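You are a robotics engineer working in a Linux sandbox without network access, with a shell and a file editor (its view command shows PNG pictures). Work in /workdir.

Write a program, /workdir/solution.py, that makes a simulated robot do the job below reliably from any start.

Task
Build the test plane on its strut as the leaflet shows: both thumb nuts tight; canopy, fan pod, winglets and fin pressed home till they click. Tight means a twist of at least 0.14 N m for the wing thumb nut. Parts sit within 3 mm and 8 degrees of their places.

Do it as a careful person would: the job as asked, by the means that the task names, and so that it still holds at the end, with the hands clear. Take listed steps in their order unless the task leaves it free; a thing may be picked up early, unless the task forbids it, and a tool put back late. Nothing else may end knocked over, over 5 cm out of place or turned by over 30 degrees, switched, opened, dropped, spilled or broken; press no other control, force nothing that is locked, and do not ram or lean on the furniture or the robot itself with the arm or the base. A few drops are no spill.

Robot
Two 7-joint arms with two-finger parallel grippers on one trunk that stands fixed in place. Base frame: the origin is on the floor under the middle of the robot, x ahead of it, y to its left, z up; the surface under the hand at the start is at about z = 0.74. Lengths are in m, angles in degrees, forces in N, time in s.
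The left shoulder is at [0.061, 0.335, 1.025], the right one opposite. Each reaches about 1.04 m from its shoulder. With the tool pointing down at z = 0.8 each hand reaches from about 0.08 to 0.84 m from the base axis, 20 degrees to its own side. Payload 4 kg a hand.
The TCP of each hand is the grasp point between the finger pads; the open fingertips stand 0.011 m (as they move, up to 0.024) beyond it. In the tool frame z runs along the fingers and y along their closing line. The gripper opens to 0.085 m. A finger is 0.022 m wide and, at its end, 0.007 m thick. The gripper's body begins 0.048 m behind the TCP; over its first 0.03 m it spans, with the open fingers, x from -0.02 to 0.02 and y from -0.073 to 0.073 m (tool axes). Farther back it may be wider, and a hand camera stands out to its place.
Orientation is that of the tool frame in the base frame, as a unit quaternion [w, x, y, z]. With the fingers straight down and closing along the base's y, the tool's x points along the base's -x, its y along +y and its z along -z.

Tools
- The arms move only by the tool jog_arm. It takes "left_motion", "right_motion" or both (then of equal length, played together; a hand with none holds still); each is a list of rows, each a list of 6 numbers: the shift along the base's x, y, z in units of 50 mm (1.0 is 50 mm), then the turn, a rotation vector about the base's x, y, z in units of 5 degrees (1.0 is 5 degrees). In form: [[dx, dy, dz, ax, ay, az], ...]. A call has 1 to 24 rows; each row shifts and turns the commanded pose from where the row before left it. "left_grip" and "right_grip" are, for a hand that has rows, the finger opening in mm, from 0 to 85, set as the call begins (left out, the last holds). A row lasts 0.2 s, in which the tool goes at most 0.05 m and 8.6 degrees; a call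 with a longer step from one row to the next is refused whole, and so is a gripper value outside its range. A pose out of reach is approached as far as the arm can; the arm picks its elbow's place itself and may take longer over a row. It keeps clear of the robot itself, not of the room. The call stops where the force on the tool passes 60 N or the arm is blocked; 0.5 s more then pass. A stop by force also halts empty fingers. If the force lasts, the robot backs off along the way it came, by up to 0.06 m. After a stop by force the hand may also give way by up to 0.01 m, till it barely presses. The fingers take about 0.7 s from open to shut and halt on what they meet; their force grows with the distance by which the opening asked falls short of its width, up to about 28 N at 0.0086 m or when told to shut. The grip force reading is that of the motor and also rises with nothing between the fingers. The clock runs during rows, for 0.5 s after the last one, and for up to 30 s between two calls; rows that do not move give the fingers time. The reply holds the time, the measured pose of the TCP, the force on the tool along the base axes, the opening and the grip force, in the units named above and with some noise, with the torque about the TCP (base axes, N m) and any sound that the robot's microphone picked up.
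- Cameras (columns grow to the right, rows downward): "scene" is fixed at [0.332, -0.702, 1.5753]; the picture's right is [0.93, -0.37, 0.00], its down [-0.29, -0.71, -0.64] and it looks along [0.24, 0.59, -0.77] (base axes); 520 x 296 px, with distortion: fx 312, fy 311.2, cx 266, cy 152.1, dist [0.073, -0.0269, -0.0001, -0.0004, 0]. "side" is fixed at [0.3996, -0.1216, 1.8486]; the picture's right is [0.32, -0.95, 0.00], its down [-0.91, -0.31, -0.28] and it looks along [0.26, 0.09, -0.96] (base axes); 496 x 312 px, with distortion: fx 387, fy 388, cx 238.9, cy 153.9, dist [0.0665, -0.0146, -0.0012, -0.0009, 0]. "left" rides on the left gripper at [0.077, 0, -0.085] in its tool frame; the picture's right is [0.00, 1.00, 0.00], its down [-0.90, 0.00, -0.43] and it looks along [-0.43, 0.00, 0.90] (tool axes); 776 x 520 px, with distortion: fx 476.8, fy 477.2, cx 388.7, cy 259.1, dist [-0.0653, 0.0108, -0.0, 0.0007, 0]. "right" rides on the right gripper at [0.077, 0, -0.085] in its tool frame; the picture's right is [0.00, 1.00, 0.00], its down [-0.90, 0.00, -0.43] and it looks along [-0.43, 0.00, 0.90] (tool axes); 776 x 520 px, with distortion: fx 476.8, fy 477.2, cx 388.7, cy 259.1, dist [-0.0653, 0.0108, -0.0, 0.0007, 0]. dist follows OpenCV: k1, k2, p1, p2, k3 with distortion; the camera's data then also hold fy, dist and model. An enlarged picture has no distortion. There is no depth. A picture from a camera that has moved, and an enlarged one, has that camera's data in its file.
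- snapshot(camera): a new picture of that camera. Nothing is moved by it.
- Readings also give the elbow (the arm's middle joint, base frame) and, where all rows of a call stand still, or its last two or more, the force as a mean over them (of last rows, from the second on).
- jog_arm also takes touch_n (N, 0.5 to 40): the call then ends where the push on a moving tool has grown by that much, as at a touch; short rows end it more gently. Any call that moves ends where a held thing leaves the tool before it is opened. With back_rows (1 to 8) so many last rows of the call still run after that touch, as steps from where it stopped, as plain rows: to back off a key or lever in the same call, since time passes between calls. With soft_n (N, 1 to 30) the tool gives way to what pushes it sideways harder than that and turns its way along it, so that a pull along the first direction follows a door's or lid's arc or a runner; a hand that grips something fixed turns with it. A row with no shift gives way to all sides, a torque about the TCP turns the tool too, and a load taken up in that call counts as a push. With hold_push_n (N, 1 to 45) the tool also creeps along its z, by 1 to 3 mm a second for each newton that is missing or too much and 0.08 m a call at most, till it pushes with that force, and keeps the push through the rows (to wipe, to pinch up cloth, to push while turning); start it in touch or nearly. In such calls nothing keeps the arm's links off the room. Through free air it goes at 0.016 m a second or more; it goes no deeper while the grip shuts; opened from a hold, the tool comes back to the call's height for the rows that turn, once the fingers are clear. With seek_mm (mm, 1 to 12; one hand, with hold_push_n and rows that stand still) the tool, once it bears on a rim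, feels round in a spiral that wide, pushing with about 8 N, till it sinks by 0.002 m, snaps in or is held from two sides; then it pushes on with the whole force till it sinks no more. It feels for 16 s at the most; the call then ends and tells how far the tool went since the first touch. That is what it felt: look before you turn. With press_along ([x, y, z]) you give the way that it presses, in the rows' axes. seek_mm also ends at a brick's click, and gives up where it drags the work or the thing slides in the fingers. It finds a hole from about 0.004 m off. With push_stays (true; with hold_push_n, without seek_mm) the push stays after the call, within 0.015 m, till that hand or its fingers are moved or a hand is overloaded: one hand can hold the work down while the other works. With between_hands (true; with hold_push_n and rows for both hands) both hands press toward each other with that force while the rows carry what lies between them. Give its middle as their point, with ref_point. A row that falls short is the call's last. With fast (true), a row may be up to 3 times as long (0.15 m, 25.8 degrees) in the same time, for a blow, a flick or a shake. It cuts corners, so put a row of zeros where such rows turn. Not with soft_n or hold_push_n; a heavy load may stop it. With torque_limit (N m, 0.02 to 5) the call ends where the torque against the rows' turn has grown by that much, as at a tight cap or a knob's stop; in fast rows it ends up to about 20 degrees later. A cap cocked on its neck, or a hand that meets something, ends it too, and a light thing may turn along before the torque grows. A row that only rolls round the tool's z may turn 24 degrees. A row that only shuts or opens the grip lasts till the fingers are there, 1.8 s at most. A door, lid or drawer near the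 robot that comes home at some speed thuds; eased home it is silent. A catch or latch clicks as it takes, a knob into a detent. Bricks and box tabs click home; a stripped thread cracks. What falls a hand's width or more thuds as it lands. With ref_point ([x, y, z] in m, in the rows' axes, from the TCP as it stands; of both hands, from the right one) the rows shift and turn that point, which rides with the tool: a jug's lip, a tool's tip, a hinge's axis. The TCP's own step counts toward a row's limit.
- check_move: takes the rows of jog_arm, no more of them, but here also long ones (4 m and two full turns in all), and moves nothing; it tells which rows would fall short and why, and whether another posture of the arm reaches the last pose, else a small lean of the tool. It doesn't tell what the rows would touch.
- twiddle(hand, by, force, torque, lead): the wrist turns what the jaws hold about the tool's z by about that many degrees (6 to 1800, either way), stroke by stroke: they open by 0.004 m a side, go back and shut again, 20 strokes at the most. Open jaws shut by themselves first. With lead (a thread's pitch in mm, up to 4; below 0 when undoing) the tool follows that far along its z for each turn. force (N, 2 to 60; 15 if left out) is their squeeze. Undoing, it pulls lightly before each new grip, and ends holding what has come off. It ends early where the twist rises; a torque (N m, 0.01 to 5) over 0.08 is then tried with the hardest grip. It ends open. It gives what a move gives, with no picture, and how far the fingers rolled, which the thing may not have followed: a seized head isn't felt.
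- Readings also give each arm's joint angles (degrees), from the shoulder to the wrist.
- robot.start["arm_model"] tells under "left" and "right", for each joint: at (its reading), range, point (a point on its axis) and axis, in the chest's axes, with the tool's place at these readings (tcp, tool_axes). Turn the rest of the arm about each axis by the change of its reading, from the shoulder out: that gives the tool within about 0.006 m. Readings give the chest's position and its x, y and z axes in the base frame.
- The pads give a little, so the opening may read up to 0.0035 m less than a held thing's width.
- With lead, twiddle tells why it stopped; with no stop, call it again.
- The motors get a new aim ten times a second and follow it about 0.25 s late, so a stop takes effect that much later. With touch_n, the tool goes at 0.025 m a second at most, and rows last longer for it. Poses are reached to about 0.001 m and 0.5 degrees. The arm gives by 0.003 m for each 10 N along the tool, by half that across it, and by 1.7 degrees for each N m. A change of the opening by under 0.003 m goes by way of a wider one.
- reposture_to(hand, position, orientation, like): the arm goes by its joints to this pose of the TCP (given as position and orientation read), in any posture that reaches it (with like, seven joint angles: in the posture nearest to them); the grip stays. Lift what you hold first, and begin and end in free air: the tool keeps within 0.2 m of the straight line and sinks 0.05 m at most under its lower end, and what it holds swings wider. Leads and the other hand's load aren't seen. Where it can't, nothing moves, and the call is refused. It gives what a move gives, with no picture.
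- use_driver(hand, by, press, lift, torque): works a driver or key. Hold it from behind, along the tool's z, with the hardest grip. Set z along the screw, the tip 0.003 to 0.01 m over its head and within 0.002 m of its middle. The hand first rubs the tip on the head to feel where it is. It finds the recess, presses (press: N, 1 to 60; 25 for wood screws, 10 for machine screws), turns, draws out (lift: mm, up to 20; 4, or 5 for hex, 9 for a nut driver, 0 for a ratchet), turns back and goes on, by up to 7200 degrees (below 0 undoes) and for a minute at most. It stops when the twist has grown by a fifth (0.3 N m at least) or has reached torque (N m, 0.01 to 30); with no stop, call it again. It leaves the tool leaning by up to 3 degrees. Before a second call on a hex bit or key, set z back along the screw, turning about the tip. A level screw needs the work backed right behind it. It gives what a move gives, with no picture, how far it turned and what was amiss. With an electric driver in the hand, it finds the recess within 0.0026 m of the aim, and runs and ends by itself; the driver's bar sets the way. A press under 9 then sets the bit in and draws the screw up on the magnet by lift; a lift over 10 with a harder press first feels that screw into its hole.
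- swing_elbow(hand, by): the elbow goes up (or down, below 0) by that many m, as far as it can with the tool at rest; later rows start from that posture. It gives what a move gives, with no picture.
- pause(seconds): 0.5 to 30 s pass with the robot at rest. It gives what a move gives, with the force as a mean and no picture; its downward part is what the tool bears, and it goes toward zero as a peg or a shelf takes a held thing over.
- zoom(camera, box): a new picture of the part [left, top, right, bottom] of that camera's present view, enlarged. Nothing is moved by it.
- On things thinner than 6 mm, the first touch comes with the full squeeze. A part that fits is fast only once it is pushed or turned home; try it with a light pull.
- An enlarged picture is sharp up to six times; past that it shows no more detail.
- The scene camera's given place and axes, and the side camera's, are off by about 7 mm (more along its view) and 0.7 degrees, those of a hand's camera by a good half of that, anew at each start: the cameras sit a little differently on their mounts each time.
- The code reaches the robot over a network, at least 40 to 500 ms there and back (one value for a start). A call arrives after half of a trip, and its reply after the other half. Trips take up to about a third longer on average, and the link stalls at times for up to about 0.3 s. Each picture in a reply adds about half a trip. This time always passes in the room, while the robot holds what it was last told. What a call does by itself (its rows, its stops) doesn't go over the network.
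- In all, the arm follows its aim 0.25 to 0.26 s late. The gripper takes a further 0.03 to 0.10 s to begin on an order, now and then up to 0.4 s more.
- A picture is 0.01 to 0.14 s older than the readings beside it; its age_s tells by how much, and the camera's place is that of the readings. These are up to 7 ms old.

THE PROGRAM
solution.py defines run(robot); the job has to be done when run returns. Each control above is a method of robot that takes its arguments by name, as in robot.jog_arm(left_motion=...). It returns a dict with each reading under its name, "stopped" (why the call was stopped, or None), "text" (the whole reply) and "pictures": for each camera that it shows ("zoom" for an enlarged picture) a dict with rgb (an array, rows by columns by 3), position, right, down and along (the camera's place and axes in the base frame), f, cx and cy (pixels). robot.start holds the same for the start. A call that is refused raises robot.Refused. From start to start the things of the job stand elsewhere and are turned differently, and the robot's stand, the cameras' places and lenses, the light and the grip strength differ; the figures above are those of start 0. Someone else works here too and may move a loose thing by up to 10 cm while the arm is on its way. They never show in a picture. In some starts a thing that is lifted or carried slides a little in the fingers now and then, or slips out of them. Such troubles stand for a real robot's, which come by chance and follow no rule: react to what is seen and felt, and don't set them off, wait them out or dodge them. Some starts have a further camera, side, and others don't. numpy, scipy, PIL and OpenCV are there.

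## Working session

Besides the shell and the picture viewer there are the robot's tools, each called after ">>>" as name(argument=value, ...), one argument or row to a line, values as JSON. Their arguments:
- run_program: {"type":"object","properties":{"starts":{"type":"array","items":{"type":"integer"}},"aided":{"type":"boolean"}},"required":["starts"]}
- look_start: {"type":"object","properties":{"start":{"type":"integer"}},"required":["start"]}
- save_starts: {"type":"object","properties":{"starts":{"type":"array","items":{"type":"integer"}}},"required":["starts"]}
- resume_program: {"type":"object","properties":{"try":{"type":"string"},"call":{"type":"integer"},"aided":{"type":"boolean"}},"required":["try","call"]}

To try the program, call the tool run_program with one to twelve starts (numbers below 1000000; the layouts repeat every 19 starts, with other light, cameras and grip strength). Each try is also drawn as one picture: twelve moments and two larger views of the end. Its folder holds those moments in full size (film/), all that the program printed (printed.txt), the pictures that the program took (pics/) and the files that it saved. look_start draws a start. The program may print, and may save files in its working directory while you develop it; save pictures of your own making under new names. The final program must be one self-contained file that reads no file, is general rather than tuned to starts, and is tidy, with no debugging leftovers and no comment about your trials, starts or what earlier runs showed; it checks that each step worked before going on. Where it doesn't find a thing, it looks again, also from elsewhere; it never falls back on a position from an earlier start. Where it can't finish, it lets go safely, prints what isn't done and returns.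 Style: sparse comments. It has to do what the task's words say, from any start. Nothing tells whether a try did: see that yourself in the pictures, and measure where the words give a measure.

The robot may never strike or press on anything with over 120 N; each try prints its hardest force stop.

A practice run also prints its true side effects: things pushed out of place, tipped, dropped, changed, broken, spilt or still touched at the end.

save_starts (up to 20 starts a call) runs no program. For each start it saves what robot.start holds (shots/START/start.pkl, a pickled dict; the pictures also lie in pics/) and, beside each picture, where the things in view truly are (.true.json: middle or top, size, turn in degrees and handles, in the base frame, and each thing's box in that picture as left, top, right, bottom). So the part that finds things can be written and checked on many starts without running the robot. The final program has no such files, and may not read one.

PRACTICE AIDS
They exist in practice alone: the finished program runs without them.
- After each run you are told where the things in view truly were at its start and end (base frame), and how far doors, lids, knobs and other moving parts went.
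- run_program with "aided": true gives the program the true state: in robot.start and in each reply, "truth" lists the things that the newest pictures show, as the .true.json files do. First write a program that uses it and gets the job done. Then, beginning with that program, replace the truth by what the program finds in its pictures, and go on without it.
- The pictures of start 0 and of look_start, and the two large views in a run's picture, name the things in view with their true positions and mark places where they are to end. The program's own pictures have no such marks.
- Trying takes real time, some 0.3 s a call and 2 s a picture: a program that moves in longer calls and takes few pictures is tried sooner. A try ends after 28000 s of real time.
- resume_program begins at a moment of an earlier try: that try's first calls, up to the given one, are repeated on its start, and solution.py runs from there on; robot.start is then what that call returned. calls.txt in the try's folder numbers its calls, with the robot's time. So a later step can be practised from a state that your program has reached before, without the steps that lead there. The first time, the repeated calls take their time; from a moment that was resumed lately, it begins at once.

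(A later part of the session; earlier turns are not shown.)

```bash
cd /workdir && cat src/g_build.py
```

```text
# ---------------------------------------------------------------- the job

NUT_WIDTH, TIGHT = 19.7, 0.2


class Dropped(Trouble):
    """The part has left the fingers."""


class Builder:
    def __init__(self, robot):
        self.ear = Ear()
        self.hands = [Hand(robot, side, robot.start, self.ear) for side in ("left", "right")]
        self.scene = self.planner = None
        self.wide_views, self.tight = [], set()

    # Looking

    def use(self, hand):
        for other in self.hands:
            if other is not hand and norm(other.aim[:3, 3] - other.home[:3, 3]) > 0.02:
                other.travel([other.home])
        return hand

    def nearer_first(self, point):
        return sorted(self.hands, key=lambda hand: norm(point - hand.shoulder))

    def look(self, target, distance, yaw, lean, hands=None, radius=None):
        """A picture of the target from the side `yaw`, or None if no hand gets there."""
        for hand in hands or self.nearer_first(target):
            T = hand.viewpoint(target, distance, yaw, lean)
            if T is None:
                continue
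            if self.planner and self.planner.space(None).gap(steps([T, hand.overhead(T)]), gripper(85), 0, 0.01) < 4 * MM:
                continue
            try:
                self.use(hand).travel([T], grip=85)
            except Trouble:
                continue
            if radius:
                return hand.picture(target, radius)
            self.wide_views.append(hand.picture())
            return self.wide_views[-1]
        return None

    def overviews(self, plane):
        for along, x in ((-0.43, 0.42), (-0.27, 0.5), (-0.3, 0.77), (0.27, 0.77), (0.29, 0.48)):
            yield np.r_[x, plane[1, 3] + along, TABLE_Z], 0.42, 0, 20

    def survey(self):
        for hand in sorted(self.hands, key=lambda hand: abs(hand.at[1, 3] - hand.shoulder[1])):
            hand.reposture(hand.viewpoint(np.r_[0.62, 0.8 * hand.shoulder[1], TABLE_Z], 0.5, 0, 25.4))
            self.wide_views.append(hand.picture())
        plane = find_fuselage(self.wide_views)
        for y in (0, 0.5, -0.5):
            if plane is None:
                self.look(np.r_[0.62, y, TABLE_Z], 0.42, 0, 20)
                plane = find_fuselage(self.wide_views)
        if plane is None:
            raise Trouble("the fuselage is not to be seen")
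        fits, overviews = [], list(self.overviews(plane))
        for hand in self.hands[::-1]:
            for overview in [o for o in overviews if self.nearer_first(o[0])[0] is hand]:
                self.look(*overview)
            for aside in (0, 25, -25):
                for yaw, distance in ((-125, 0.3), (-45, 0.19), (45, 0.3), (125, 0.19)):
                    self.look(plane[:3, 3], distance, heading(plane[:3, 3] - hand.shoulder) + yaw + aside, 0, [hand])
                fit = calibrate([view for view in self.wide_views if view.mount is hand.mount], plane)
                if fit.score > 0.45:
                    break
            fits.append(fit)
        if min(fit.score for fit in fits) < 0.3:
            raise Trouble("the cameras' pictures do not fit the fuselage")
        plane = shifted(fits[0].T, (fits[1].T - fits[0].T)[:3, 3] / 2)
        for hand, fit in zip(self.hands[::-1], fits):
            hand.offset = (fit.T - plane)[:3, 3] * [1, 1, 0]
            hand.aim = shifted(hand.aim, -hand.offset)
            for view in self.wide_views:
                if view.mount is hand.mount:
                    view.stated = shifted(view.stated, -hand.offset)
        scene = self.scene = Scene(plane, leaflet())
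        scene.find_rack(self.wide_views)
        for part in scene.parts[::-1]:
            scene.find_racked(part, self.wide_views)
        for part in scene.parts:
            if part.kind in ASKEW:
                scene.recognise(part, self.wide_views)
        self.map_floor()
        self.planner = Planner(scene, self.hands)

    def map_floor(self):
        self.scene.floor = Floor(self.wide_views, self.scene.things() + self.scene.traces)

    def lookouts(self, near):
        plane = self.scene.plane
        if near is not None:
            for yaw in (0, 90, -90):
                yield np.r_[near[:2], TABLE_Z], 0.3, yaw, 15 * (not yaw)
        yield from self.overviews(plane)
        for yaw, along in itertools.product((180, 90, -90, 0), (-0.15, 0.1)):
            yield apply(plane, [along, 0, -DECK_HEIGHT]), 0.3, yaw, -15
        for x, along in itertools.product((0.36, 0.92), (-0.45, -0.15, 0.15, 0.4)):
            yield np.r_[x, plane[1, 3] + along, TABLE_Z], 0.36, 0, 20

    def search(self, part):
        """Looks for a lost part where it was last, then everywhere."""
        scene, views, rays, tried, near = self.scene, [], [], [], part.last_seen
        place = self.planner.place_for(part)
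        if near is not None and norm((scene.seat(place)[:3, 3] - near)[:2]) < 0.05 and place is self.next_task()[1]:
            self.finish(part, place)
        for view in filter(None, (self.look(*lookout) for lookout in self.lookouts(near) if part.T is None)):
            views.append(view)
            if scene.rack is None:
                scene.find_rack(views)
            scene.find_racked(part, views)
            if part.T is None and part.kind in PROPPED and not part.fell and len(views) > 1:
                scene.recognise(part, views[-4:])
            latest = scene.rays(part, view)
            for point in scene.sightings(part, latest, rays)[:3]:
                if part.T is None and sum(norm(point - other) < 0.015 for other in tried) < 2:
                    tried.append(point)
                    self.examine(part, point, views)
            rays += latest
        part.sought = part.T is None
        self.map_floor()

    def examine(self, part, point, views):
        """Takes close views of what may be the part."""
        views = best_views(views, part.shape, pose(point - part.shape.middle), self.scene.things([part]), 3)
        score, T = max(itertools.chain(*self.scene.guesses(part, point, views), [(0, None)]), key=lambda guess: guess[0])
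        if score > 0.4:
            part.T = T
            views = (view for view in itertools.islice(self.close_views(part, EY, -5, 0.5), 4) if self.scene.rays(part, view))
            views = list(itertools.islice(views, 2))
            part.T = None
            if len(views) > 1:
                self.scene.identify(part, point, views)

    def close_views(self, part, side, lean, share=0.7):
        """Enlarged views of the part, first from one side of it and the opposite one, then from others."""
        others, distance, taken = self.scene.things([part]), 0.2 + 0.6 * part.shape.radius, []
        for more, yaw in itertools.product((0, 15), (0, 180, 25, 155, -25, 205, 60, 120, -60, 240)):
            for hand in self.nearer_first(part.centre):
                T = hand.viewpoint(part.centre, distance, heading(side) + yaw, lean + more)
                if T is None:
                    continue
                lens = hand.lens
                lens.stated = T @ CAMERA_IN_TOOL
                open_ = self.scene.floor.gap_under(np.linspace(part.centre, lens.T[:3, 3], 30)[8:]) > 0.012
                if open_ and all(angle(lens.T[:3, 2], view.T[:3, 2]) > 25 for view in taken) and \
                        shown_share(lens, part.shape, part.T, others) > share:
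                    view = self.look(part.centre, distance, heading(side) + yaw, lean + more, [hand], part.shape.radius + 0.01)
                    if view:
                        taken.append(view)
                        yield view
                        break

    def study(self, part):
        """Sees from its flanks which end of the canopy slopes more, or how a wing or tailplane leans."""
        scene, canopy, views = self.scene, part.kind == "canopy", []
        for view in self.close_views(part, part.T[:3, int(canopy)], -25 if canopy else -5):
            views.append(view)
            if canopy or len(views) > 1:
                best, other = scene.either_end(part, part.T, views, [2, 1.5, 1, 0.7] if canopy else [6, 4, 3, 2, 1.5, 1, 0.7])
                if best.score < 0.3:
                    part.lose(part.centre)
                    raise Trouble(f"the {part.kind} has moved")
                if best.score > other.score + 0.08 / len(views) or not canopy:
                    scene.settle(part, best.T, views)
                    part.studied = True
                    return

    def find_top(self, part):
        """Sees by its label which way up a fallen brick is."""
        for view in self.close_views(part, part.T[:3, 2] + 0.01 * EX, -25 * (abs(part.T[2, 2]) < 0.7)):
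            for T, other in itertools.permutations(part.T @ twin for twin in twins(part.kind)):
                label = find_edges(view, LABELS[part.kind], T, 0.7 * MM, self.scene.things([part]))
                if label and len(label["at"]) > 10 and unit(view.T[:3, 3] - part.centre) @ T[:3, 2] > 0.5:
                    part.T, part.studied = T if label["strength"].mean() > 0.4 else other, True
                    return

    # Handling

    def carry(self, hand, width, way_in, way_out=()):
        try:
            hand.travel(way_in, way_out)
        finally:
            self.still_held(hand, width)

    def still_held(self, hand, width):
        if hand.opening < max(1.5, width / 2 - 3) or "left the tool" in (hand.reply["stopped"] or ""):
            raise Dropped("a part slipped out of the fingers")

    def leave(self, hand, way):
        """Opens the fingers and withdraws them."""
        hand.grip(max(way.opening, hand.opening + 7))
        shift = (hand.at - way.poses[0])[:3, 3]
        hand.follow([(hand.within_reach(shifted(T, shift)), 20 * MM) for T in way.poses[1:]])

    def pick(self, part, move):
        """Takes the part; gives the poses by which it is to be lifted."""
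        hand, (way, out), planned, grasp = self.use(move.hand), move.pick, part.T, move.grasp
        hand.travel(way.poses[-1:], grip=way.opening)
        if not self.scene.check(part, hand.picture(part.centre, part.shape.radius + 0.02)):
            part.lose(part.centre)
            raise Trouble(f"the {part.kind} has moved")
        distance, turning = apart(planned, part.T)
        if distance > 4 * MM or turning > 5:
            raise Trouble(f"the {part.kind} lies otherwise than planned")
        goal, *poses = [hand.within_reach(part.T @ inv(planned) @ T, 3 * MM) for T in way.poses]
        gap = self.scene.floor.gap_under(apply(goal, gripper(round(grasp.width)).corners))
        flat = apply(part.T, part.shape.corners)[:, 2].max() < TABLE_Z + 11 * MM
        goal = shifted(goal, EZ * np.clip((0.4 - 0.8 * flat) * MM - gap, -2 * MM * flat, 2 * MM))
        near = shifted(goal, 5 * MM * unit((poses[0] - goal)[:3, 3]))
        if hand.follow([(T, 8 * MM) for T in poses[-2::-1] + [near]], rest=0, touch_n=4):
            if hand.line(goal, 2.5 * MM, rest=0, touch_n=4):
                hand.home_in(goal, 1.1 * MM)
        reached = apart(hand.at, goal)[0] < 3 * MM
        if reached:
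            hand.jog([STILL] * 3, 0)
        widths = [grasp.width] if grasp.square else [grasp.width + 3] + [pinch.width for pinch in PINCHES[part.kind]]
        wedge = 6 * (part.kind in PLATES and grasp.width > 5)
        if not reached or not max(1.5, min(widths) - 3.5 - 1.5 * wedge) < hand.opening < widths[0] + 3 + wedge:
            hand.failed.append(goal)
            hand.grip(way.opening)
            hand.follow([(T, 20 * MM) for T in poses])
            part.lose(part.centre)
            raise Trouble(f"the fingers missed the {part.kind}")
        shift = (hand.at - out.poses[0])[:3, 3]
        return [hand.within_reach(pose(T[:3, 3] + shift, hand.aim[:3, :3]), 3 * MM) for T in out.poses[1:]]

    def in_hand(self, hand, part, view, margin=0.25):
        """The held part's pose in the tool frame. It is taken to have slid if that fits the view better by the margin."""
        axes, closing, T = np.kron(np.eye(2), hand.at[:3, :3]), hand.at[:3, 1], hand.at @ part.hold
        slack = axes * [1.5e-3, 5e-4, 2e-4, 0.004, 0.05 if part.kind in PROPPED else 0.01, 0.004]
        starts = [shifted(T, closing * y * MM) for y in (0, 1, -1)]
        edge_on = part.kind in PLATES and hand.opening < 8
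        if part.kind in PLATES and not edge_on:
            # Held by its edges, a plate settles along their wedge and turns in its own plane.
            wedge = T[:3, 2] - closing * (closing @ T[:3, 2])
            starts += [shifted(T, wedge * along * MM) for along in (3, -3, -6, -9, -12)]
            slack = np.c_[slack, np.r_[wedge, 0, 0, 0] * 1.5e-3, np.r_[0, 0, 0, T[:3, 1]] * 0.05]
        firm = max((fit_edges([view], part.shape, start, slack, [2.5, 1.5, 1, 0.7, 0.5]) for start in starts),
                   key=lambda fit: fit.score - 10 * apart(fit.T, T)[0])
        T = shifted(T, closing * (closing @ (firm.T - T)[:3, 3]))
        starts = [shifted(T, -EZ * drop * MM) for drop in (0, 4, 8)]
        starts += [turned(T, turn(closing, a), hand.at[:3, 3]) for a in (10, -10, 20, -20) if not edge_on]
        slack = np.c_[axes * [5e-4, 5e-4, 5e-4, 0.006, 0.006 if edge_on else 0.1, 0.006], 3e-3 * np.eye(6)[2]]
        slid = max((fit_edges([view], part.shape, start, slack, [4, 3, 2, 1.5, 1, 0.7, 0.5]) for start in starts),
                   key=lambda fit: fit.score * min(fit.count, 40))
        return inv(hand.at) @ (slid if slid.score > max(firm.score + margin, 0.7) and slid.count >= 25 else firm).T

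    def lower(self, part, move):
        """Sets the held part down at the move's goal."""
        hand, goal = move.hand, move.goal @ inv(part.hold)
        if hand.line(shifted(goal, 6 * MM * EZ), 5 * MM, rest=0, touch_n=2):
            hand.line(shifted(goal, -2 * MM * EZ), 1.5 * MM, touch_n=1.5)
        self.still_held(hand, move.grasp.width)
        self.leave(hand, move.put[0])
        self.scene.settle(part, move.landing, [], part.depth)
        view = hand.picture(part.centre, part.shape.radius + 0.03)
        if not (move.grasp.square and apart(move.goal, move.landing)[1] < 30 and self.scene.check(part, view)):
            studied, before = part.studied, part.T
            part.lose(part.centre)
            if not part.fell and part.kind in ASKEW:
                self.scene.recognise(part, [view])
            if studied and part.kind == "canopy" and part.T is not None:
                half_turn = turned(part.T, turn(EZ, 180), part.centre)
                part.T, part.studied = min(part.T, half_turn, key=lambda T: apart(T, before)[1]), True

    def set_down(self, part, move):
        if move.grasp.square:
            view = move.hand.picture(apply(move.hand.at @ part.hold, part.shape.middle), part.shape.radius + 0.02)
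            part.hold = self.in_hand(move.hand, part, view)
        part.depth = 0.0
        self.lower(part, move)

    def aim_at(self, part, place, move, margin):
        """Measures the held part against its place; gives the pose of the tool that seats it, and the way up."""
        hand, scene = move.hand, self.scene
        between = (apply(hand.at @ part.hold, part.shape.middle) + scene.seat(place)[:3, 3]) / 2
        view = hand.picture(between, max(part.shape.radius, 0.04) + 0.02)
        hold = self.in_hand(hand, part, view, margin)
        seat = shifted(scene.aligned(place, view, [(part.shape, hand.at @ hold)]) @ place.T, place.short * EZ) @ move.offset
        return seat @ inv(hold), seat[:3, 2]

    def insert(self, part, place, move):
        """Brings the held part into its place and pushes it home."""
        hand, travel = move.hand, place.depth - place.short
        for attempt, margin in enumerate((0.25 - 0.15 * part.fell, 0.03, 1, 0.03)):
            goal, up = self.aim_at(part, place, move, margin)
            for feel in (False, True):
                hand.line(shifted(goal, (travel + 2.5 * MM) * up), 10 * MM, rest=0, touch_n=8)
                self.still_held(hand, move.grasp.width)
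                hand.line(shifted(goal, -2 * MM * up * (not place.short)), 2.5 * MM, touch_n=4)
                self.still_held(hand, move.grasp.width)
                touch = (hand.at - goal)[:3, 3] @ up
                if feel and touch > (2 * MM if place.clicks else 0.6 * travel) and not self.clicked():
                    hand.push(-up, 8, seek_mm=2.5)
                    self.still_held(hand, move.grasp.width)
                height, aside = (hand.at - goal)[:3, 3] @ up, norm(cross((hand.at - goal)[:3, 3], up))
                if self.clicked() or (height < max(0.6 * travel, touch - 0.5 * travel) and aside < 5 * MM):
                    if hand.force @ up < -2:
                        hand.push(-up, 2)
                    self.push_till_click(hand, -up, (10, 16) if place.clicks else (8,) * int(height > 1.5 * MM))
                    if self.clicked() or not place.clicks or (attempt and feel):
                        return
            hand.line(hand.within_reach(shifted(goal, (travel + 15 * MM) * EZ), 3 * MM), 10 * MM, touch_n=12)
            self.still_held(hand, move.grasp.width)
        raise Trouble(f"the {part.kind} does not go into its place")

    def mount(self, part, place, move):
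        self.ear.clicks = min(self.ear.clicks, self.scene.catches())
        self.insert(part, place, move)
        self.leave(move.hand, move.put[0])
        if not self.finish(part, place, heading(move.offset[:3, 0]), move.hand):
            raise Trouble(f"the {part.kind} is not home")

    def clicked(self):
        return self.ear.clicks > self.scene.catches()

    def push_till_click(self, hand, direction, forces):
        start = hand.at
        for force in forces:
            if not self.clicked() and (hand.at - start)[:3, 3] @ direction < 0.012:
                hand.push(direction, force)

    def over(self, point, opening):
        """The hand that gets its fingertips to the point with the least lean, and its pose."""
        options = []
        for hand, tilt in itertools.product(self.hands, np.arange(0, 25, 0.5)):
            arm = point - hand.shoulder
            R = turn(unit(cross(arm, EZ)), tilt) @ turn(EZ, heading(arm)) @ UPRIGHT
            T = pose(point - tip_beyond(opening) * MM * R[:, 2], R)
            options.append((hand.strain(T) + tilt, hand, T))
        return min(options, key=lambda option: option[0])[1:]

    def press(self, part, place):
        """Presses on the part with the fingertips until there is a click."""
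        hand, T = self.over(apply(part.T, np.array(place.press) * MM), 1)
        self.use(hand).travel([hand.within_reach(shifted(T, 12 * MM * EZ), 3 * MM)], grip=1)
        if not hand.line(shifted(T, -4 * MM * EZ), 2 * MM, touch_n=2):
            self.push_till_click(hand, -EZ, (10, 18, 26))
        hand.line(hand.within_reach(shifted(hand.at, 0.05 * EZ)))

    def finish(self, part, place, spin=0, hand=None):
        """Makes sure that a part that was let go at its place is home; tells whether it is."""
        T = shifted(self.scene.seat(place), EZ * place.short * (part.kind == "thumb nut")) @ pose(R=turn(EZ, spin))
        home = (place.clicks and self.clicked()) or self.sits(part, place, T, hand)
        if place.clicks:
            if not self.clicked() and part.T is not None:
                self.press(part, place)
            home = self.clicked()
            if home:
                self.scene.settle(part, T, [], place.depth)
            elif part.T is not None:
                self.sits(part, place, T)
        if home:
            self.scene.fill(place, part)
            for hand in self.hands:
                hand.failed = []
        return home

    def recheck(self):
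        """After a catch has popped, presses the part home again or counts it as not mounted."""
        scene = self.scene
        for place, part in list(scene.filled.items()):
            if place.clicks and self.ear.clicks < scene.catches():
                if self.sits(part, place, scene.seat(place)):
                    self.press(part, place)
                else:
                    scene.empty(place)
        self.ear.clicks = max(self.ear.clicks, scene.catches())

    def sits(self, part, place, T, hand=None):
        """Measures the part against its base, first from where the hand is; tells whether it is at T."""
        self.scene.settle(part, T, [], place.depth)
        plate, best = part.kind in PLATES, None
        first = [hand.picture(part.centre, max(part.shape.radius, 0.04) + 0.02)] if hand and not plate else []
        for view in itertools.chain(first, itertools.islice(self.close_views(part, T[:3, 1], -25 * plate, 0.3), 2)):
            found = self.scene.in_place(part, place, view)
            best = found if found is not None else best
            if found is not None and apart(found, T)[0] < 2.2 * MM and angle(found[:3, 2], T[:3, 2]) < 6:
                part.T = found
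                return True
        part.T = best
        if best is None:
            part.lose(T[:3, 3])
        return False

    def shift(self, part, place, move):
        hand, width = move.hand, move.grasp.width
        way_out = self.pick(part, move)
        start, hold = part.T, inv(hand.at) @ part.T
        if move.grasp.square:
            hold = turned(hold, swing(hold[:3, :3] @ move.grasp.T[:3, 1], EY), np.zeros(3))
            hold = shifted(hold, -EY * (hold @ move.grasp.T)[1, 3])
        part.T, part.hold = None, hold
        try:
            try:
                self.carry(hand, width, move.put[1].poses[:0:-1], way_out)
                if move.offset is None:
                    self.set_down(part, move)
                else:
                    self.mount(part, place, move)
            except Dropped:
                raise
            except Trouble:
                hand.failed.append(move.put[0].poses[0])
                if hand.holding:
                    self.carry(hand, width, move.pick[1].poses[:0:-1])
                    self.lower(part, Move(hand, move.grasp, move.pick, start, move.pick, 0))
                raise
        except Trouble as trouble:
            if hand.holding:
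                if not isinstance(trouble, Dropped):
                    self.let_go(hand)
                part.lose(hand.at[:3, 3])
                part.fell, hand.holding = True, False
            raise

    def drag(self, part, move):
        hand, (way,), (out,) = self.use(move.hand), move.pick, move.put
        part.lose(apply(move.goal, part.shape.middle))
        hand.travel(way.poses[-1:], grip=1)
        hand.failed.append(way.poses[0])
        if hand.follow([(T, 8 * MM) for T in way.poses[-2::-1]], touch_n=4) or apart(hand.at, way.poses[0])[0] < 4 * MM:
            hand.push(-EZ, 3)
            hand.line(shifted(hand.aim, (out.poses[0] - way.poses[0])[:3, 3]), 5 * MM, hold_push_n=3, press_along=[0, 0, -1])
            hand.aim = hand.at
            way = out
        hand.follow([(T, 10 * MM) for T in way.poses], touch_n=10)

    def let_go(self, hand):
        """Lowers what the hand holds until it touches, and leaves it there."""
        hand.line(shifted(hand.aim, EZ * (TABLE_Z - hand.aim[2, 3])), 10 * MM, touch_n=2)
        hand.grip(hand.opening + 12)
        hand.line(hand.overhead(hand.at))

    def tighten(self, place):
        nut, seat = self.scene.filled[place], self.scene.seat(place)
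        height = max((nut.T - seat)[2, 3], 0)
        hand, T = self.over(seat[:3, 3] + (5.5 * MM + height) * EZ, NUT_WIDTH)
        low = shifted(T, -height * EZ)
        wide, light, tight = NUT_WIDTH + 6.5, NUT_WIDTH - 3.5, False
        back = low @ pose(R=turn(EZ, -90))
        self.use(hand).travel([hand.within_reach(shifted(back, 0.035 * EZ))], grip=wide + 4)
        if not hand.line(shifted(back, height * EZ), 5 * MM, touch_n=4):
            hand.line(hand.within_reach(shifted(back, 0.06 * EZ)))
            raise Trouble("the fingers do not get round the thumb nut")
        for stroke in range(30):
            hand.home_in(shifted(back, height * EZ), 0.9 * MM)
            if not hand.roll(180, light, torque_limit=0.06) or stroke > 14:
                hand.grip(wide)
                hand.line(shifted(low, height * EZ))
                tight = hand.twist(TIGHT)
            height = max(height - THREAD_PITCH / 2, 0)
            if tight:
                break
            hand.roll(-90 - (heading((inv(low) @ hand.aim)[:3, 0]) + 135) % 360 + 135, wide)
        hand.line(hand.within_reach(shifted(hand.at, 0.06 * EZ)))
        if not (self.sits(nut, place, seat, hand) and tight):
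            if nut.T is None:
                self.scene.empty(place)
            raise Trouble("a thumb nut does not get tight")
        self.tight.add(place)

    def step(self, place):
        """One move towards filling the place."""
        scene = self.scene
        parts = [p for p in scene.parts if p.kind == place.kind and not p.mounted]
        for part in scene.parts:
            if part.T is None and (not part.sought or part is parts[0] and all(p.T is None for p in parts)):
                self.search(part)
        if place in scene.filled:
            return
        part = next((p for p in parts if p.T is not None), None)
        if part is None:
            raise Trouble(f"the {place.kind} is not to be found")
        doubtful = part.kind == "canopy" or (part.kind in LABELS and part.fell)
        if not part.studied and (doubtful or part.kind in PROPPED):
            (self.find_top if part.kind in LABELS else self.study)(part)
        choice = (part, self.planner.relay(part, place)) if doubtful and not part.studied else self.planner.choose(place)
        if not choice or not choice[1]:
            part.lose(part.centre)
            raise Trouble(f"no way to take the {place.kind}")
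        if choice[1].grasp:
            self.shift(choice[0], place, choice[1])
        else:
            self.drag(*choice)

    def next_task(self):
        nuts = [place for place in self.scene.places if place.kind == "thumb nut"]
        for place in self.scene.places:
            if place not in self.scene.filled:
                return self.step, place
            for nut in nuts[::-1] if place is nuts[-1] else ():
                if nut not in self.tight:
                    return self.tighten, nut
        return None

    def inspect(self):
        """Looks over the finished plane; gives a new task if a part has gone from it."""
        view = self.look(self.scene.plane[:3, 3], 0.38, 0, 0)
        for place, part in list(self.scene.filled.items()) if view else ():
            if place.clicks or part.kind == "aerial":
                alike, area = likeness([(view, view.uncovered([]))], part.shape, part.T, False)
                if area > 100 * MM ** 2 and alike < 0.15:
                    self.scene.empty(place)
                    part.lose(part.centre)
        return self.next_task()

    def build(self):
        tries = collections.Counter()
        while task := self.next_task() or self.inspect():
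            tries[task] += 1
            if tries[task] > 14:
                raise Trouble(f"the {task[1].kind} does not get done")
            for action in functools.partial(*task), self.recheck:
                try:
                    action()
                except Trouble as trouble:
                    print("Trying again:", trouble)

    def not_done(self):
        places = self.scene.places if self.scene else leaflet()
        missing = [f"{place.kind} not mounted" for place in places if not self.scene or place not in self.scene.filled]
        return missing + ["thumb nut not tight" for place in places if place.kind == "thumb nut" and place not in self.tight]


def run(robot):
    builder = Builder(robot)
    try:
        builder.survey()
        builder.build()
    except (Trouble, robot.Refused) as error:
        print("Giving up:", error)
    for hand in builder.hands:
        try:
            if hand.at[2, 3] < TRAVEL_Z + 0.05:
                hand.travel([hand.home])
        except Trouble as trouble:
            print("Not withdrawn:", trouble)
    print("Not done: " + ", ".join(builder.not_done()) if builder.not_done() else "The test plane is built.")
```

```bash
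cd /workdir && cat src/e_scene.py
```

```text
# ------------------------------------------------------------------- scene

ON_TABLE = np.array([5e-3, 5e-3, 2e-4, 1e-5, 1e-5, 0.15])
IN_RACK = np.array([1e-3, 1e-3, 2e-4, 0.01, 0.01, 0.01])
ANY_WAY = np.array([5e-3, 5e-3, 8e-3, 0.2, 0.2, 0.1])
FALLEN = np.repeat([5e-3, 0.2], 3)
PROPPED = {"wing", "tailplane"}
ROUND, PLATES = {"thumb nut", "aerial"}, {"winglet", "fin"}
TWO_ENDED = {"servo", "canopy", "wing", "tailplane", "fan pod"}
RACK_SLOTS = [(kind, pose([0, y * MM, z * MM]))
              for kind, y, z in (("fin", 0, 4.8), ("winglet", -44.5, 11), ("winglet", -88, 11), ("aerial", -130, 8))]
RACK_DEPTH, KIT_RADIUS = 14 * MM, 0.62


class Part:
    """`T` is None while it is lost or in a hand; `views` show it where it is; `depth` is how far it is in a slot."""

    def __init__(self, kind):
        self.kind, self.shape = kind, SHAPES[kind]
        self.mounted, self.fell, self.hold, self.doubts = False, False, None, 0
        self.lose(None)

    @property
    def centre(self):
        return apply(self.T, self.shape.middle)

    @property
    def stances(self):
        if self.kind in ROUND:
            return {round(up[2], 1): np.r_[norm(up[:2]), 0, up[2]] for up in self.shape.stances}.values()
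        return self.shape.stances

    def lose(self, near):
        self.T, self.views, self.last_seen, self.depth = None, [], near, 0.0
        self.studied = self.sought = False


@functools.cache
def twins(kind):
    """The turns about its length after which a part has the same outline."""
    step = {"nose weight": 90, "battery": 180, "receiver": 180, "tailplane": 180}.get(kind, 360)
    return [turned(pose(), turn(EX, a), SHAPES[kind].middle) for a in range(0, 360, step)]


def turning(kind, A, B):
    return angle(A[:3, 2], B[:3, 2]) if kind in ROUND else apart(A, B)[1]


def shown_share(view, shape, T, others):
    points = apply(T, shape.skin[::len(shape.skin) // 40 + 1])
    return 1 - view.hidden(points, others).mean()


def best_views(views, shape, T, others, most=4):
    merits = [shown_share(v, shape, T, others) ** 2 * np.sqrt(v.f[0] / norm(T[:3, 3] - v.T[:3, 3])) for v in views]
    return [views[i] for i in np.argsort(merits)[::-1][:most] if merits[i] > 2]


def sweep(view, free, shape, colours, point):
    """The upright pose that agrees best with a patch of colour, after its score."""
    guesses = [onto_blob(view, free, shape, shape.resting(EZ, yaw, point), colours, point)
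               for yaw in np.arange(0, 360, 6 if shape.radius > 0.1 else 15)]
    return max(((likeness([(view, free)], shape, T)[0], T) for T in guesses), key=lambda guess: guess[0])


def attitudes(step):
    """Turns that cover all ways of lying."""
    tilts = np.arange(0, 181, 30)
    return [turn(EZ, yaw) @ turn(EX, tilt) @ turn(EZ, spin) for tilt in tilts for yaw in range(0, 360, step)
            for spin in np.linspace(0, 360, [1, 8, 12, 12, 12, 8, 1][tilt // 30], endpoint=False)]


def find_fuselage(views):
    sights = [(view, view.uncovered([])) for view in views]
    level = TABLE_Z + DECK_HEIGHT
    guesses = [pose(point - turn(EZ, yaw) @ [0.093, 0, 0], turn(EZ, yaw)) for view, free in sights
               for area, point in blobs(view, free, ["wood"], level, False) if 2e-3 < area < 5e-3 for yaw in range(0, 360, 6)]
    scores = [likeness(sights, FUSELAGE, T, False)[0] for T in guesses]
    return guesses[np.argmax(scores)] if max(scores, default=0) > 0.55 else None


def calibrate(views, T):
    """Fits the fuselage and the mount of the camera that took the views."""
    mount, best = views[0].mount, None
    for shift in [0 * EX] + [s * 6 * MM * axis for axis in (EX, EY, EZ) for s in (1, -1)]:
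        mount[:] = pose(shift)
        fit = fit_edges(views, FUSELAGE, T, [5e-3, 5e-3, 3e-4, 1e-5, 1e-5, 0.02],
                        [16, 13, 10, 8, 6, 5, 4, 3, 2, 1.5, 1, 1], mount_slack=np.repeat([4e-3, 8e-3], 3))
        if best is None or fit.score > best[0].score:
            best = fit, mount.copy()
        if fit.score > 0.53:
            break
    mount[:] = best[1]
    return best[0]


class Floor:
    """Where bare mat was seen, and how high the unknown things beside it may be."""
    CELL, CORNER, SIZE = 4 * MM, np.array([0.1, -1.1]), (290, 600)

    def __init__(self, views, known):
        cells = np.moveaxis(np.indices(self.SIZE), 0, -1) * self.CELL + self.CORNER
        self.points = np.dstack([cells, np.full(self.SIZE, TABLE_Z)])
        self.bare, taken = np.zeros((2,) + self.SIZE, bool)
        for view in views:
            pixels = view.project(self.points)
            seen = view.inside(pixels) & (norm(self.points - view.T[:3, 3]) < 0.9)
            x, y = pixels[seen].round().astype(int).T
            mat = view.colours == CODE["mat"]
            light = view.tones(0.7)[..., 0]
            sure = mat & (light > np.median(light[mat]) - 0.35) if mat.any() else mat
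            self.bare[seen] |= cv2.erode(sure.astype(np.uint8), np.ones((3, 3)))[y, x] > 0
            taken[seen] |= (view.uncovered(known) & ~mat)[y, x]
        taken = cv2.morphologyEx((taken & ~self.bare).astype(np.uint8), cv2.MORPH_OPEN, np.ones((2, 2))) > 0
        self.raise_over(taken)

    def raise_over(self, taken):
        # A wide thing may rise away from the robot as steeply as the leaflet does; past the mat's ends there may be a wall.
        depth = np.cumsum(taken, 0)
        depth -= np.maximum.accumulate(depth * self.bare, 0)
        wide = cv2.morphologyEx(taken.astype(np.uint8), cv2.MORPH_OPEN, np.ones((7, 7)))
        height = np.maximum(taken * 18 * MM, wide * np.sqrt(3) * self.CELL * (depth - 1.5)) * (np.cumsum(self.bare, 0) > 0)
        height[:, self.bare.sum(0) < 10] = 1
        self.top = TABLE_Z + cv2.dilate(height, np.ones((3, 3)))

    def cell(self, points):
        index = np.clip(np.round((points[..., :2] - self.CORNER) / self.CELL), 0, np.array(self.SIZE) - 1).astype(int)
        return index[..., 0], index[..., 1]

    def on_mat(self, point):
        i, j = self.cell(point)
        return self.bare[i - 8:i + 9, j - 8:j + 9].any()

    def gap_under(self, points):
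        return (points[:, 2] - self.top[self.cell(points)]).min()

    def room(self, things):
        """For each cell, the distance to the nearest that is not bare mat."""
        bare = (self.bare & (self.top <= TABLE_Z)).astype(np.uint8)
        for shape, T in things:
            for solid in shape.solids:
                cv2.fillConvexPoly(bare, cv2.convexHull(np.c_[self.cell(apply(T, solid.corners))[::-1]].astype(np.int32)), 0)
        return cv2.distanceTransform(bare, cv2.DIST_L2, 5) * self.CELL


class Scene:
    """What is known of the fuselage, the rack, the parts and the mat around them."""

    def __init__(self, plane, places):
        self.plane, self.rack, self.places, self.filled = plane, None, places, {}
        kinds = ["wing", "tailplane", "canopy", "battery", "fan pod", "servo", "servo", "receiver", "nose weight",
                 "thumb nut", "thumb nut"] + [kind for kind, _ in RACK_SLOTS]
        self.parts = [Part(kind) for kind in kinds]
        self.traces, self.floor = [], None

    def things(self, but=()):
        fixed = [(FUSELAGE, self.plane)] + [(RACK, self.rack)] * (self.rack is not None)
        return fixed + [(p.shape, p.T) for p in self.parts if p.T is not None and p not in but]

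    def base(self, place):
        """The shape and pose of the thing that carries the place."""
        if place.base is None:
            return FUSELAGE, self.plane
        part = self.filled.get(place.base)
        return SHAPES[place.base.kind], self.seat(place.base) if part is None else part.T

    def seat(self, place):
        return self.base(place)[1] @ place.T

    def planned(self, before=None):
        """The parts still to be mounted, in their places."""
        places = itertools.takewhile(lambda place: place is not before, self.places)
        return [(SHAPES[place.kind], self.seat(place)) for place in places if place not in self.filled]

    def settle(self, part, T, views, depth=0.0):
        part.T, part.views, part.depth = T, list(views), depth
        self.traces.append((part.shape, T))

    def fill(self, place, part):
        part.mounted, self.filled[place] = True, part

    def catches(self):
        return sum(place.clicks for place in self.filled)

    def empty(self, place):
        if place in self.filled:
            self.filled.pop(place).mounted = False

    def find_rack(self, views):
        others = self.things()
        for view in views:
            free = view.uncovered(others)
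            for area, point in blobs(view, free, ["dark", "red", "navy"], TABLE_Z + 17 * MM):
                if not 0.0095 < area < 0.02 or norm(point - self.plane[:3, 3]) > KIT_RADIUS:
                    continue
                score, T = sweep(view, free, RACK, ["dark"], point)
                if score < 0.5:
                    continue
                seen = best_views(views, RACK, T, others)
                T = fit_edges(seen, RACK, T, ON_TABLE, [10, 6, 4], others).T
                fits = [fit_edges(seen, RACK, start @ pose(EY * along * MM), ON_TABLE, [5, 3, 2, 1.5], others)
                        for start in (T, turned(T, turn(EZ, 180), apply(T, RACK.middle))) for along in range(-24, 25, 8)]
                sights = [(v, v.uncovered(others)) for v in seen]
                fit = max(fits, key=lambda fit: 2 * fit.score + sum(
                    likeness(sights, SHAPES[kind], fit.T @ slot, False)[0] for kind, slot in RACK_SLOTS if kind != "aerial"))
                if fit.score > 0.35:
                    self.rack = fit.T
                    return

    def find_racked(self, part, views):
        """Looks for the part in the slots of its kind that no other part fills."""
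        others = self.things([part])
        for T in [self.rack @ slot for kind, slot in RACK_SLOTS if kind == part.kind and self.rack is not None]:
            seen = best_views(views, part.shape, T, others)
            fit = fit_edges(seen, part.shape, T, IN_RACK, [2, 1.5, 1], others)
            alike = likeness([(v, v.uncovered([t for t in others if t[0] is not RACK])) for v in seen], part.shape, T, False)[0]
            vacant = all(norm(P[:3, 3] - T[:3, 3]) > 0.02 for shape, P in others if shape is part.shape)
            if alike > 0.55 and fit.score > 0.32 and vacant:
                return self.settle(part, T, views, RACK_DEPTH)

    def refit(self, part, T, views, reaches):
        others = self.things([part])
        if part.kind in PROPPED and not part.depth:
            fit = fit_edges(views, part.shape, T, ANY_WAY, reaches, others)
            if angle(fit.T[:3, 2], EZ) > 6 or fit.T[2, 3] > TABLE_Z + 5 * MM:
                return fit
            T, reaches = part.shape.landed(fit.T, EZ), reaches[-4:]
        slack = (IN_RACK if part.depth else ON_TABLE) * np.r_[[1] * 5, part.kind not in ROUND or T[2, 2] ** 2 < 0.9]
        return fit_edges(views, part.shape, T, slack, reaches, others)

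    def either_end(self, part, T, views, reaches):
        """The fits from the pose and from its half turn, the better first."""
        fit = self.refit(part, T, views, reaches)
        if part.kind not in TWO_ENDED or abs(fit.T[2, 2]) < 0.7:
            return fit, fit
        other = self.refit(part, turned(fit.T, turn(fit.T[:3, 2], 180), apply(fit.T, part.shape.middle)), views, reaches)
        return (fit, other) if fit.score >= other.score else (other, fit)

    def check(self, part, view):
        """Refines the part's pose from a close view; tells whether it is still there."""
        others = self.things([part])
        if shown_share(view, part.shape, part.T, others) < 0.3:
            return True
        earlier = best_views(part.views, part.shape, part.T, others, 2) if part.kind in PROPPED else []
        fit = self.refit(part, part.T, [view] + earlier, [3, 2, 1.5, 1, 0.7])
        free = view.uncovered([thing for thing in others if not (part.depth and thing[0] in (RACK, FUSELAGE))])
        alike, area = likeness([(view, free)], part.shape, fit.T, not part.depth)
        if area > 60 * MM ** 2 and (alike < 0.5 or fit.score < (0.35 if part.kind in PROPPED else 0.55) * 0.8 ** part.doubts):
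            part.doubts += 1
            return False
        self.settle(part, fit.T, part.views + [view], part.depth)
        return True

    def aligned(self, place, view, others, but=()):
        """The pose of the place's base as this view shows it."""
        shape, T = self.base(place)
        mounted = [(p.shape, p.T) for p in self.parts if p.mounted and p not in but and p.shape is not shape]
        if place.base is None:
            return fit_edges([view], joined([(shape, T)] + mounted, T), T, [1e-3, 1e-3, 1e-4, 1e-5, 1e-5, 1e-3],
                             [2, 1.5, 1, 0.7], others).T
        return fit_edges([view], shape, T, [1e-3, 1e-3, 2e-4, 1e-5, 1e-5, 4e-3], [2.5, 1.5, 1, 0.7], others + mounted).T

    def in_place(self, part, place, view):
        """The part's pose in or just over its place, measured against the base; None if it is not to be seen there."""
        seen = self.aligned(place, view, [(part.shape, part.T)], [part]) @ inv(self.base(place)[1])
        others = [(shape, seen @ P) for shape, P in self.things([part])]
        slack = [6e-4, 6e-4, 1e-3, 0.02, 0.02, 0.01 * (part.kind not in ROUND)]
        fits = [fit_edges([view], part.shape, shifted(seen @ part.T, lift * MM * EZ), slack, [2, 1.5, 1, 0.7], others)
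                for lift in (0, 3, 6, 9)]
        fit = max(fits, key=lambda fit: fit.score + 0.12 * (fit is fits[0]))
        alike = likeness([(view, view.uncovered([]))], part.shape, fit.T, False)[0]
        return inv(seen) @ fit.T if fit.score > 0.45 and fit.count > 15 and alike > 0.25 else None

    def recognise(self, part, views):
        """Looks for the part, upright on the mat, among the patches of colour that nothing else accounts for."""
        shape, others = part.shape, self.things([part])
        colours = {s.colour for s in shape.solids}
        free = {view: view.uncovered(others) for view in views}
        seeds = [(abs(np.log(area / shape.size)), view, point) for view in views
                 for area, point in blobs(view, free[view], colours, TABLE_Z + 12 * MM)
                 if 0.25 < area / shape.size < 2.5 and norm(point - self.plane[:3, 3]) < KIT_RADIUS]
        best, tried = (0, None), []
        for _, view, point in sorted(seeds, key=lambda seed: seed[0]):
            if sum(norm(point - p) < 0.02 for p in tried) > 1 or best[0] > 1.4:
                continue
            tried.append(point)
            score, T = sweep(view, free[view], shape, colours, point)
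            if score > 0.4:
                seen = best_views(views, shape, T, others)
                reaches = [12, 9, 6, 4, 3, 2, 1.5, 1] if part.kind in PROPPED else [4, 3, 2, 1.5, 1]
                fit = self.either_end(part, T, seen, reaches)[0]
                alike = likeness([(v, free[v]) for v in seen], shape, fit.T)[0]
                if alike > 0.6 and alike + fit.score > best[0]:
                    best = alike + fit.score, fit.T
        if best[0] > 1.0:
            self.settle(part, best[1], views)

    def sights(self, part, views, level):
        """The views with their pixels in which nothing else can hide the part at that level, or be taken for it."""
        kin = set().union(*(group for group in KIN if part.shape.colour in group))
        covers = [(piece, T) for shape, T in self.things([part]) for piece in shape.pieces
                  if piece.colour in kin or apply(T, piece.corners)[:, 2].max() > level]
        return [(view, view.uncovered(covers)) for view in views]

    def rays(self, part, view):
        """The unexplained patches of the part's colour: the rays through them to the table, and their relative sizes."""
        eye, shape = view.T[:3, 3], part.shape
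        return [(eye, point - eye, area / shape.size) for level in (TABLE_Z, np.inf)
                for area, point in blobs(*self.sights(part, [view], level)[0], [shape.colour], TABLE_Z, False)
                if 0.12 < area / shape.size < 5]

    def sightings(self, part, rays, earlier):
        """Points where the rays meet earlier ones, or mat that used to be bare, the likeliest first."""
        shape, found, points = part.shape, [], []
        for (a, u, size_a), (b, v, size_b) in itertools.product(rays, earlier):
            if norm(a - b) > 0.04 and angle(u, v) > 12:
                s, t = np.linalg.lstsq(np.c_[u, -v], b - a, rcond=None)[0]
                point, miss = (a + s * u + b + t * v) / 2, norm(a + s * u - b - t * v) / (0.3 * shape.radius + 2 * MM)
                if miss < 1 and TABLE_Z - 5 * MM < point[2] < 0.89 and self.floor.on_mat(point):
                    found.append((miss + np.abs(np.log([size_a * s * s, size_b * t * t])).sum(), point))
        for eye, way, size in rays:
            point = eye + way * (1 + 8 * MM / way[2])
            if self.floor.bare[self.floor.cell(point)] and size > 0.25:
                found.append((2 + 2 * abs(np.log(size)), point))
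        for _, point in sorted(found, key=lambda pair: pair[0]):
            if all(norm(point - other) > 0.6 * shape.radius for other in points):
                points.append(point)
        return points

    def guesses(self, part, point, views):
        """The poses at the point that agree best with the views, on the table and in any attitude, with their scores."""
        shape, step = part.shape, 10 if part.shape.radius > 0.06 else 20
        centre = np.vstack([piece.skin for piece in shape.pieces if piece.colour == shape.colour]).mean(0)
        sights = self.sights(part, [view.coarse(point, shape.radius / 25) for view in views], point[2])
        lying = [shape.resting(up, yaw, point) for up in part.stances for yaw in range(0, 360, step // 2)]
        lying = [shifted(T, (point - apply(T, centre)) * [1, 1, 0]) for T in lying]
        lying = [T for T in lying if abs(apply(T, centre)[2] - point[2]) < 6 * MM + 0.3 * shape.radius]
        loose = [pose(point - R @ centre, R) for R in attitudes(step)]
        depths = [TABLE_Z - apply(T, shape.corners)[:, 2].min() for T in loose]
        loose = [shifted(T, EZ * max(depth, 0)) for T, depth in zip(loose, depths) if depth < 4 * MM + 0.3 * shape.radius]
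        found = [], []
        for poses, best in zip((lying, loose), found):
            for score, T in sorted(((likeness(sights, shape, T, False)[0], T) for T in poses), key=lambda guess: -guess[0])[:150]:
                if len(best) < 12 and all(turning(part.kind, T, other @ twin) > 25 for _, other in best for twin in twins(part.kind)):
                    best.append((score, T))
        return found

    def identify(self, part, point, views):
        """Settles how the part lies near the point from two close views, if a pose fits them."""
        shape, others, fits = part.shape, self.things([part]), []
        seen = self.sightings(part, *(self.rays(part, view) for view in views))
        point = next((other for other in seen if norm(other - point) < 0.025 + shape.radius / 2), point)
        sights = self.sights(part, [view.coarse(point, shape.radius / 50) for view in views], point[2])
        reaches = [max(shape.radius / MM * share, 2) for share in (0.25, 0.2, 0.14, 0.1, 0.06, 0.03)] + [1.5, 1, 0.7]
        props = np.vstack([apply(T, other.skin) for other, T in others])

        def attempt(T, lying, least=0.45):
            if likeness(sights, shape, T, False)[0] > least:
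                fit = fit_edges(views, shape, T, ON_TABLE if lying else FALLEN, reaches, others)
                sunk = max(TABLE_Z - 1.5 * MM - apply(fit.T, shape.corners)[:, 2].min(), 0)
                propped = part.kind == "fan pod" or shape.distance(apply(inv(fit.T), props)) < 4 * MM
                merit = fit.score + likeness(sights, shape, fit.T, False)[0] - 50 * sunk
                fits.append((merit - (0 if lying else 0.06 if propped else 0.2), fit))

        def best():
            return max(fits, key=lambda rated: rated[0])

        for guesses, lying in zip(self.guesses(part, point, views), (True, False)):
            for _, T in guesses:
                attempt(T, lying, 0.2)
        merit = 0
        while fits and best()[0] > max(merit + 0.04, 0.7):
            merit, fit = best()
            for R in [*Rotation.create_group("O").as_matrix(), *(turn(axis, 20) for axis in np.r_[np.eye(3), -np.eye(3)])]:
                attempt(fit.T @ turned(pose(), R, shape.middle), False)
            T = best()[1].T
            for up in [max(shape.stances, key=lambda up: up @ T[2, :3]), *part.stances]:
                attempt(shape.landed(T, up), True)
        if merit > (1.15 if part.sought else 1.35) and best()[1].score > 0.55:
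            T = max((best()[1].T @ twin for twin in twins(part.kind)), key=lambda T: T[2, 2])
            if part.kind in ROUND:
                T = T @ pose(R=turn(EZ, heading(T[2, :3])))
            self.settle(part, T, views)
```

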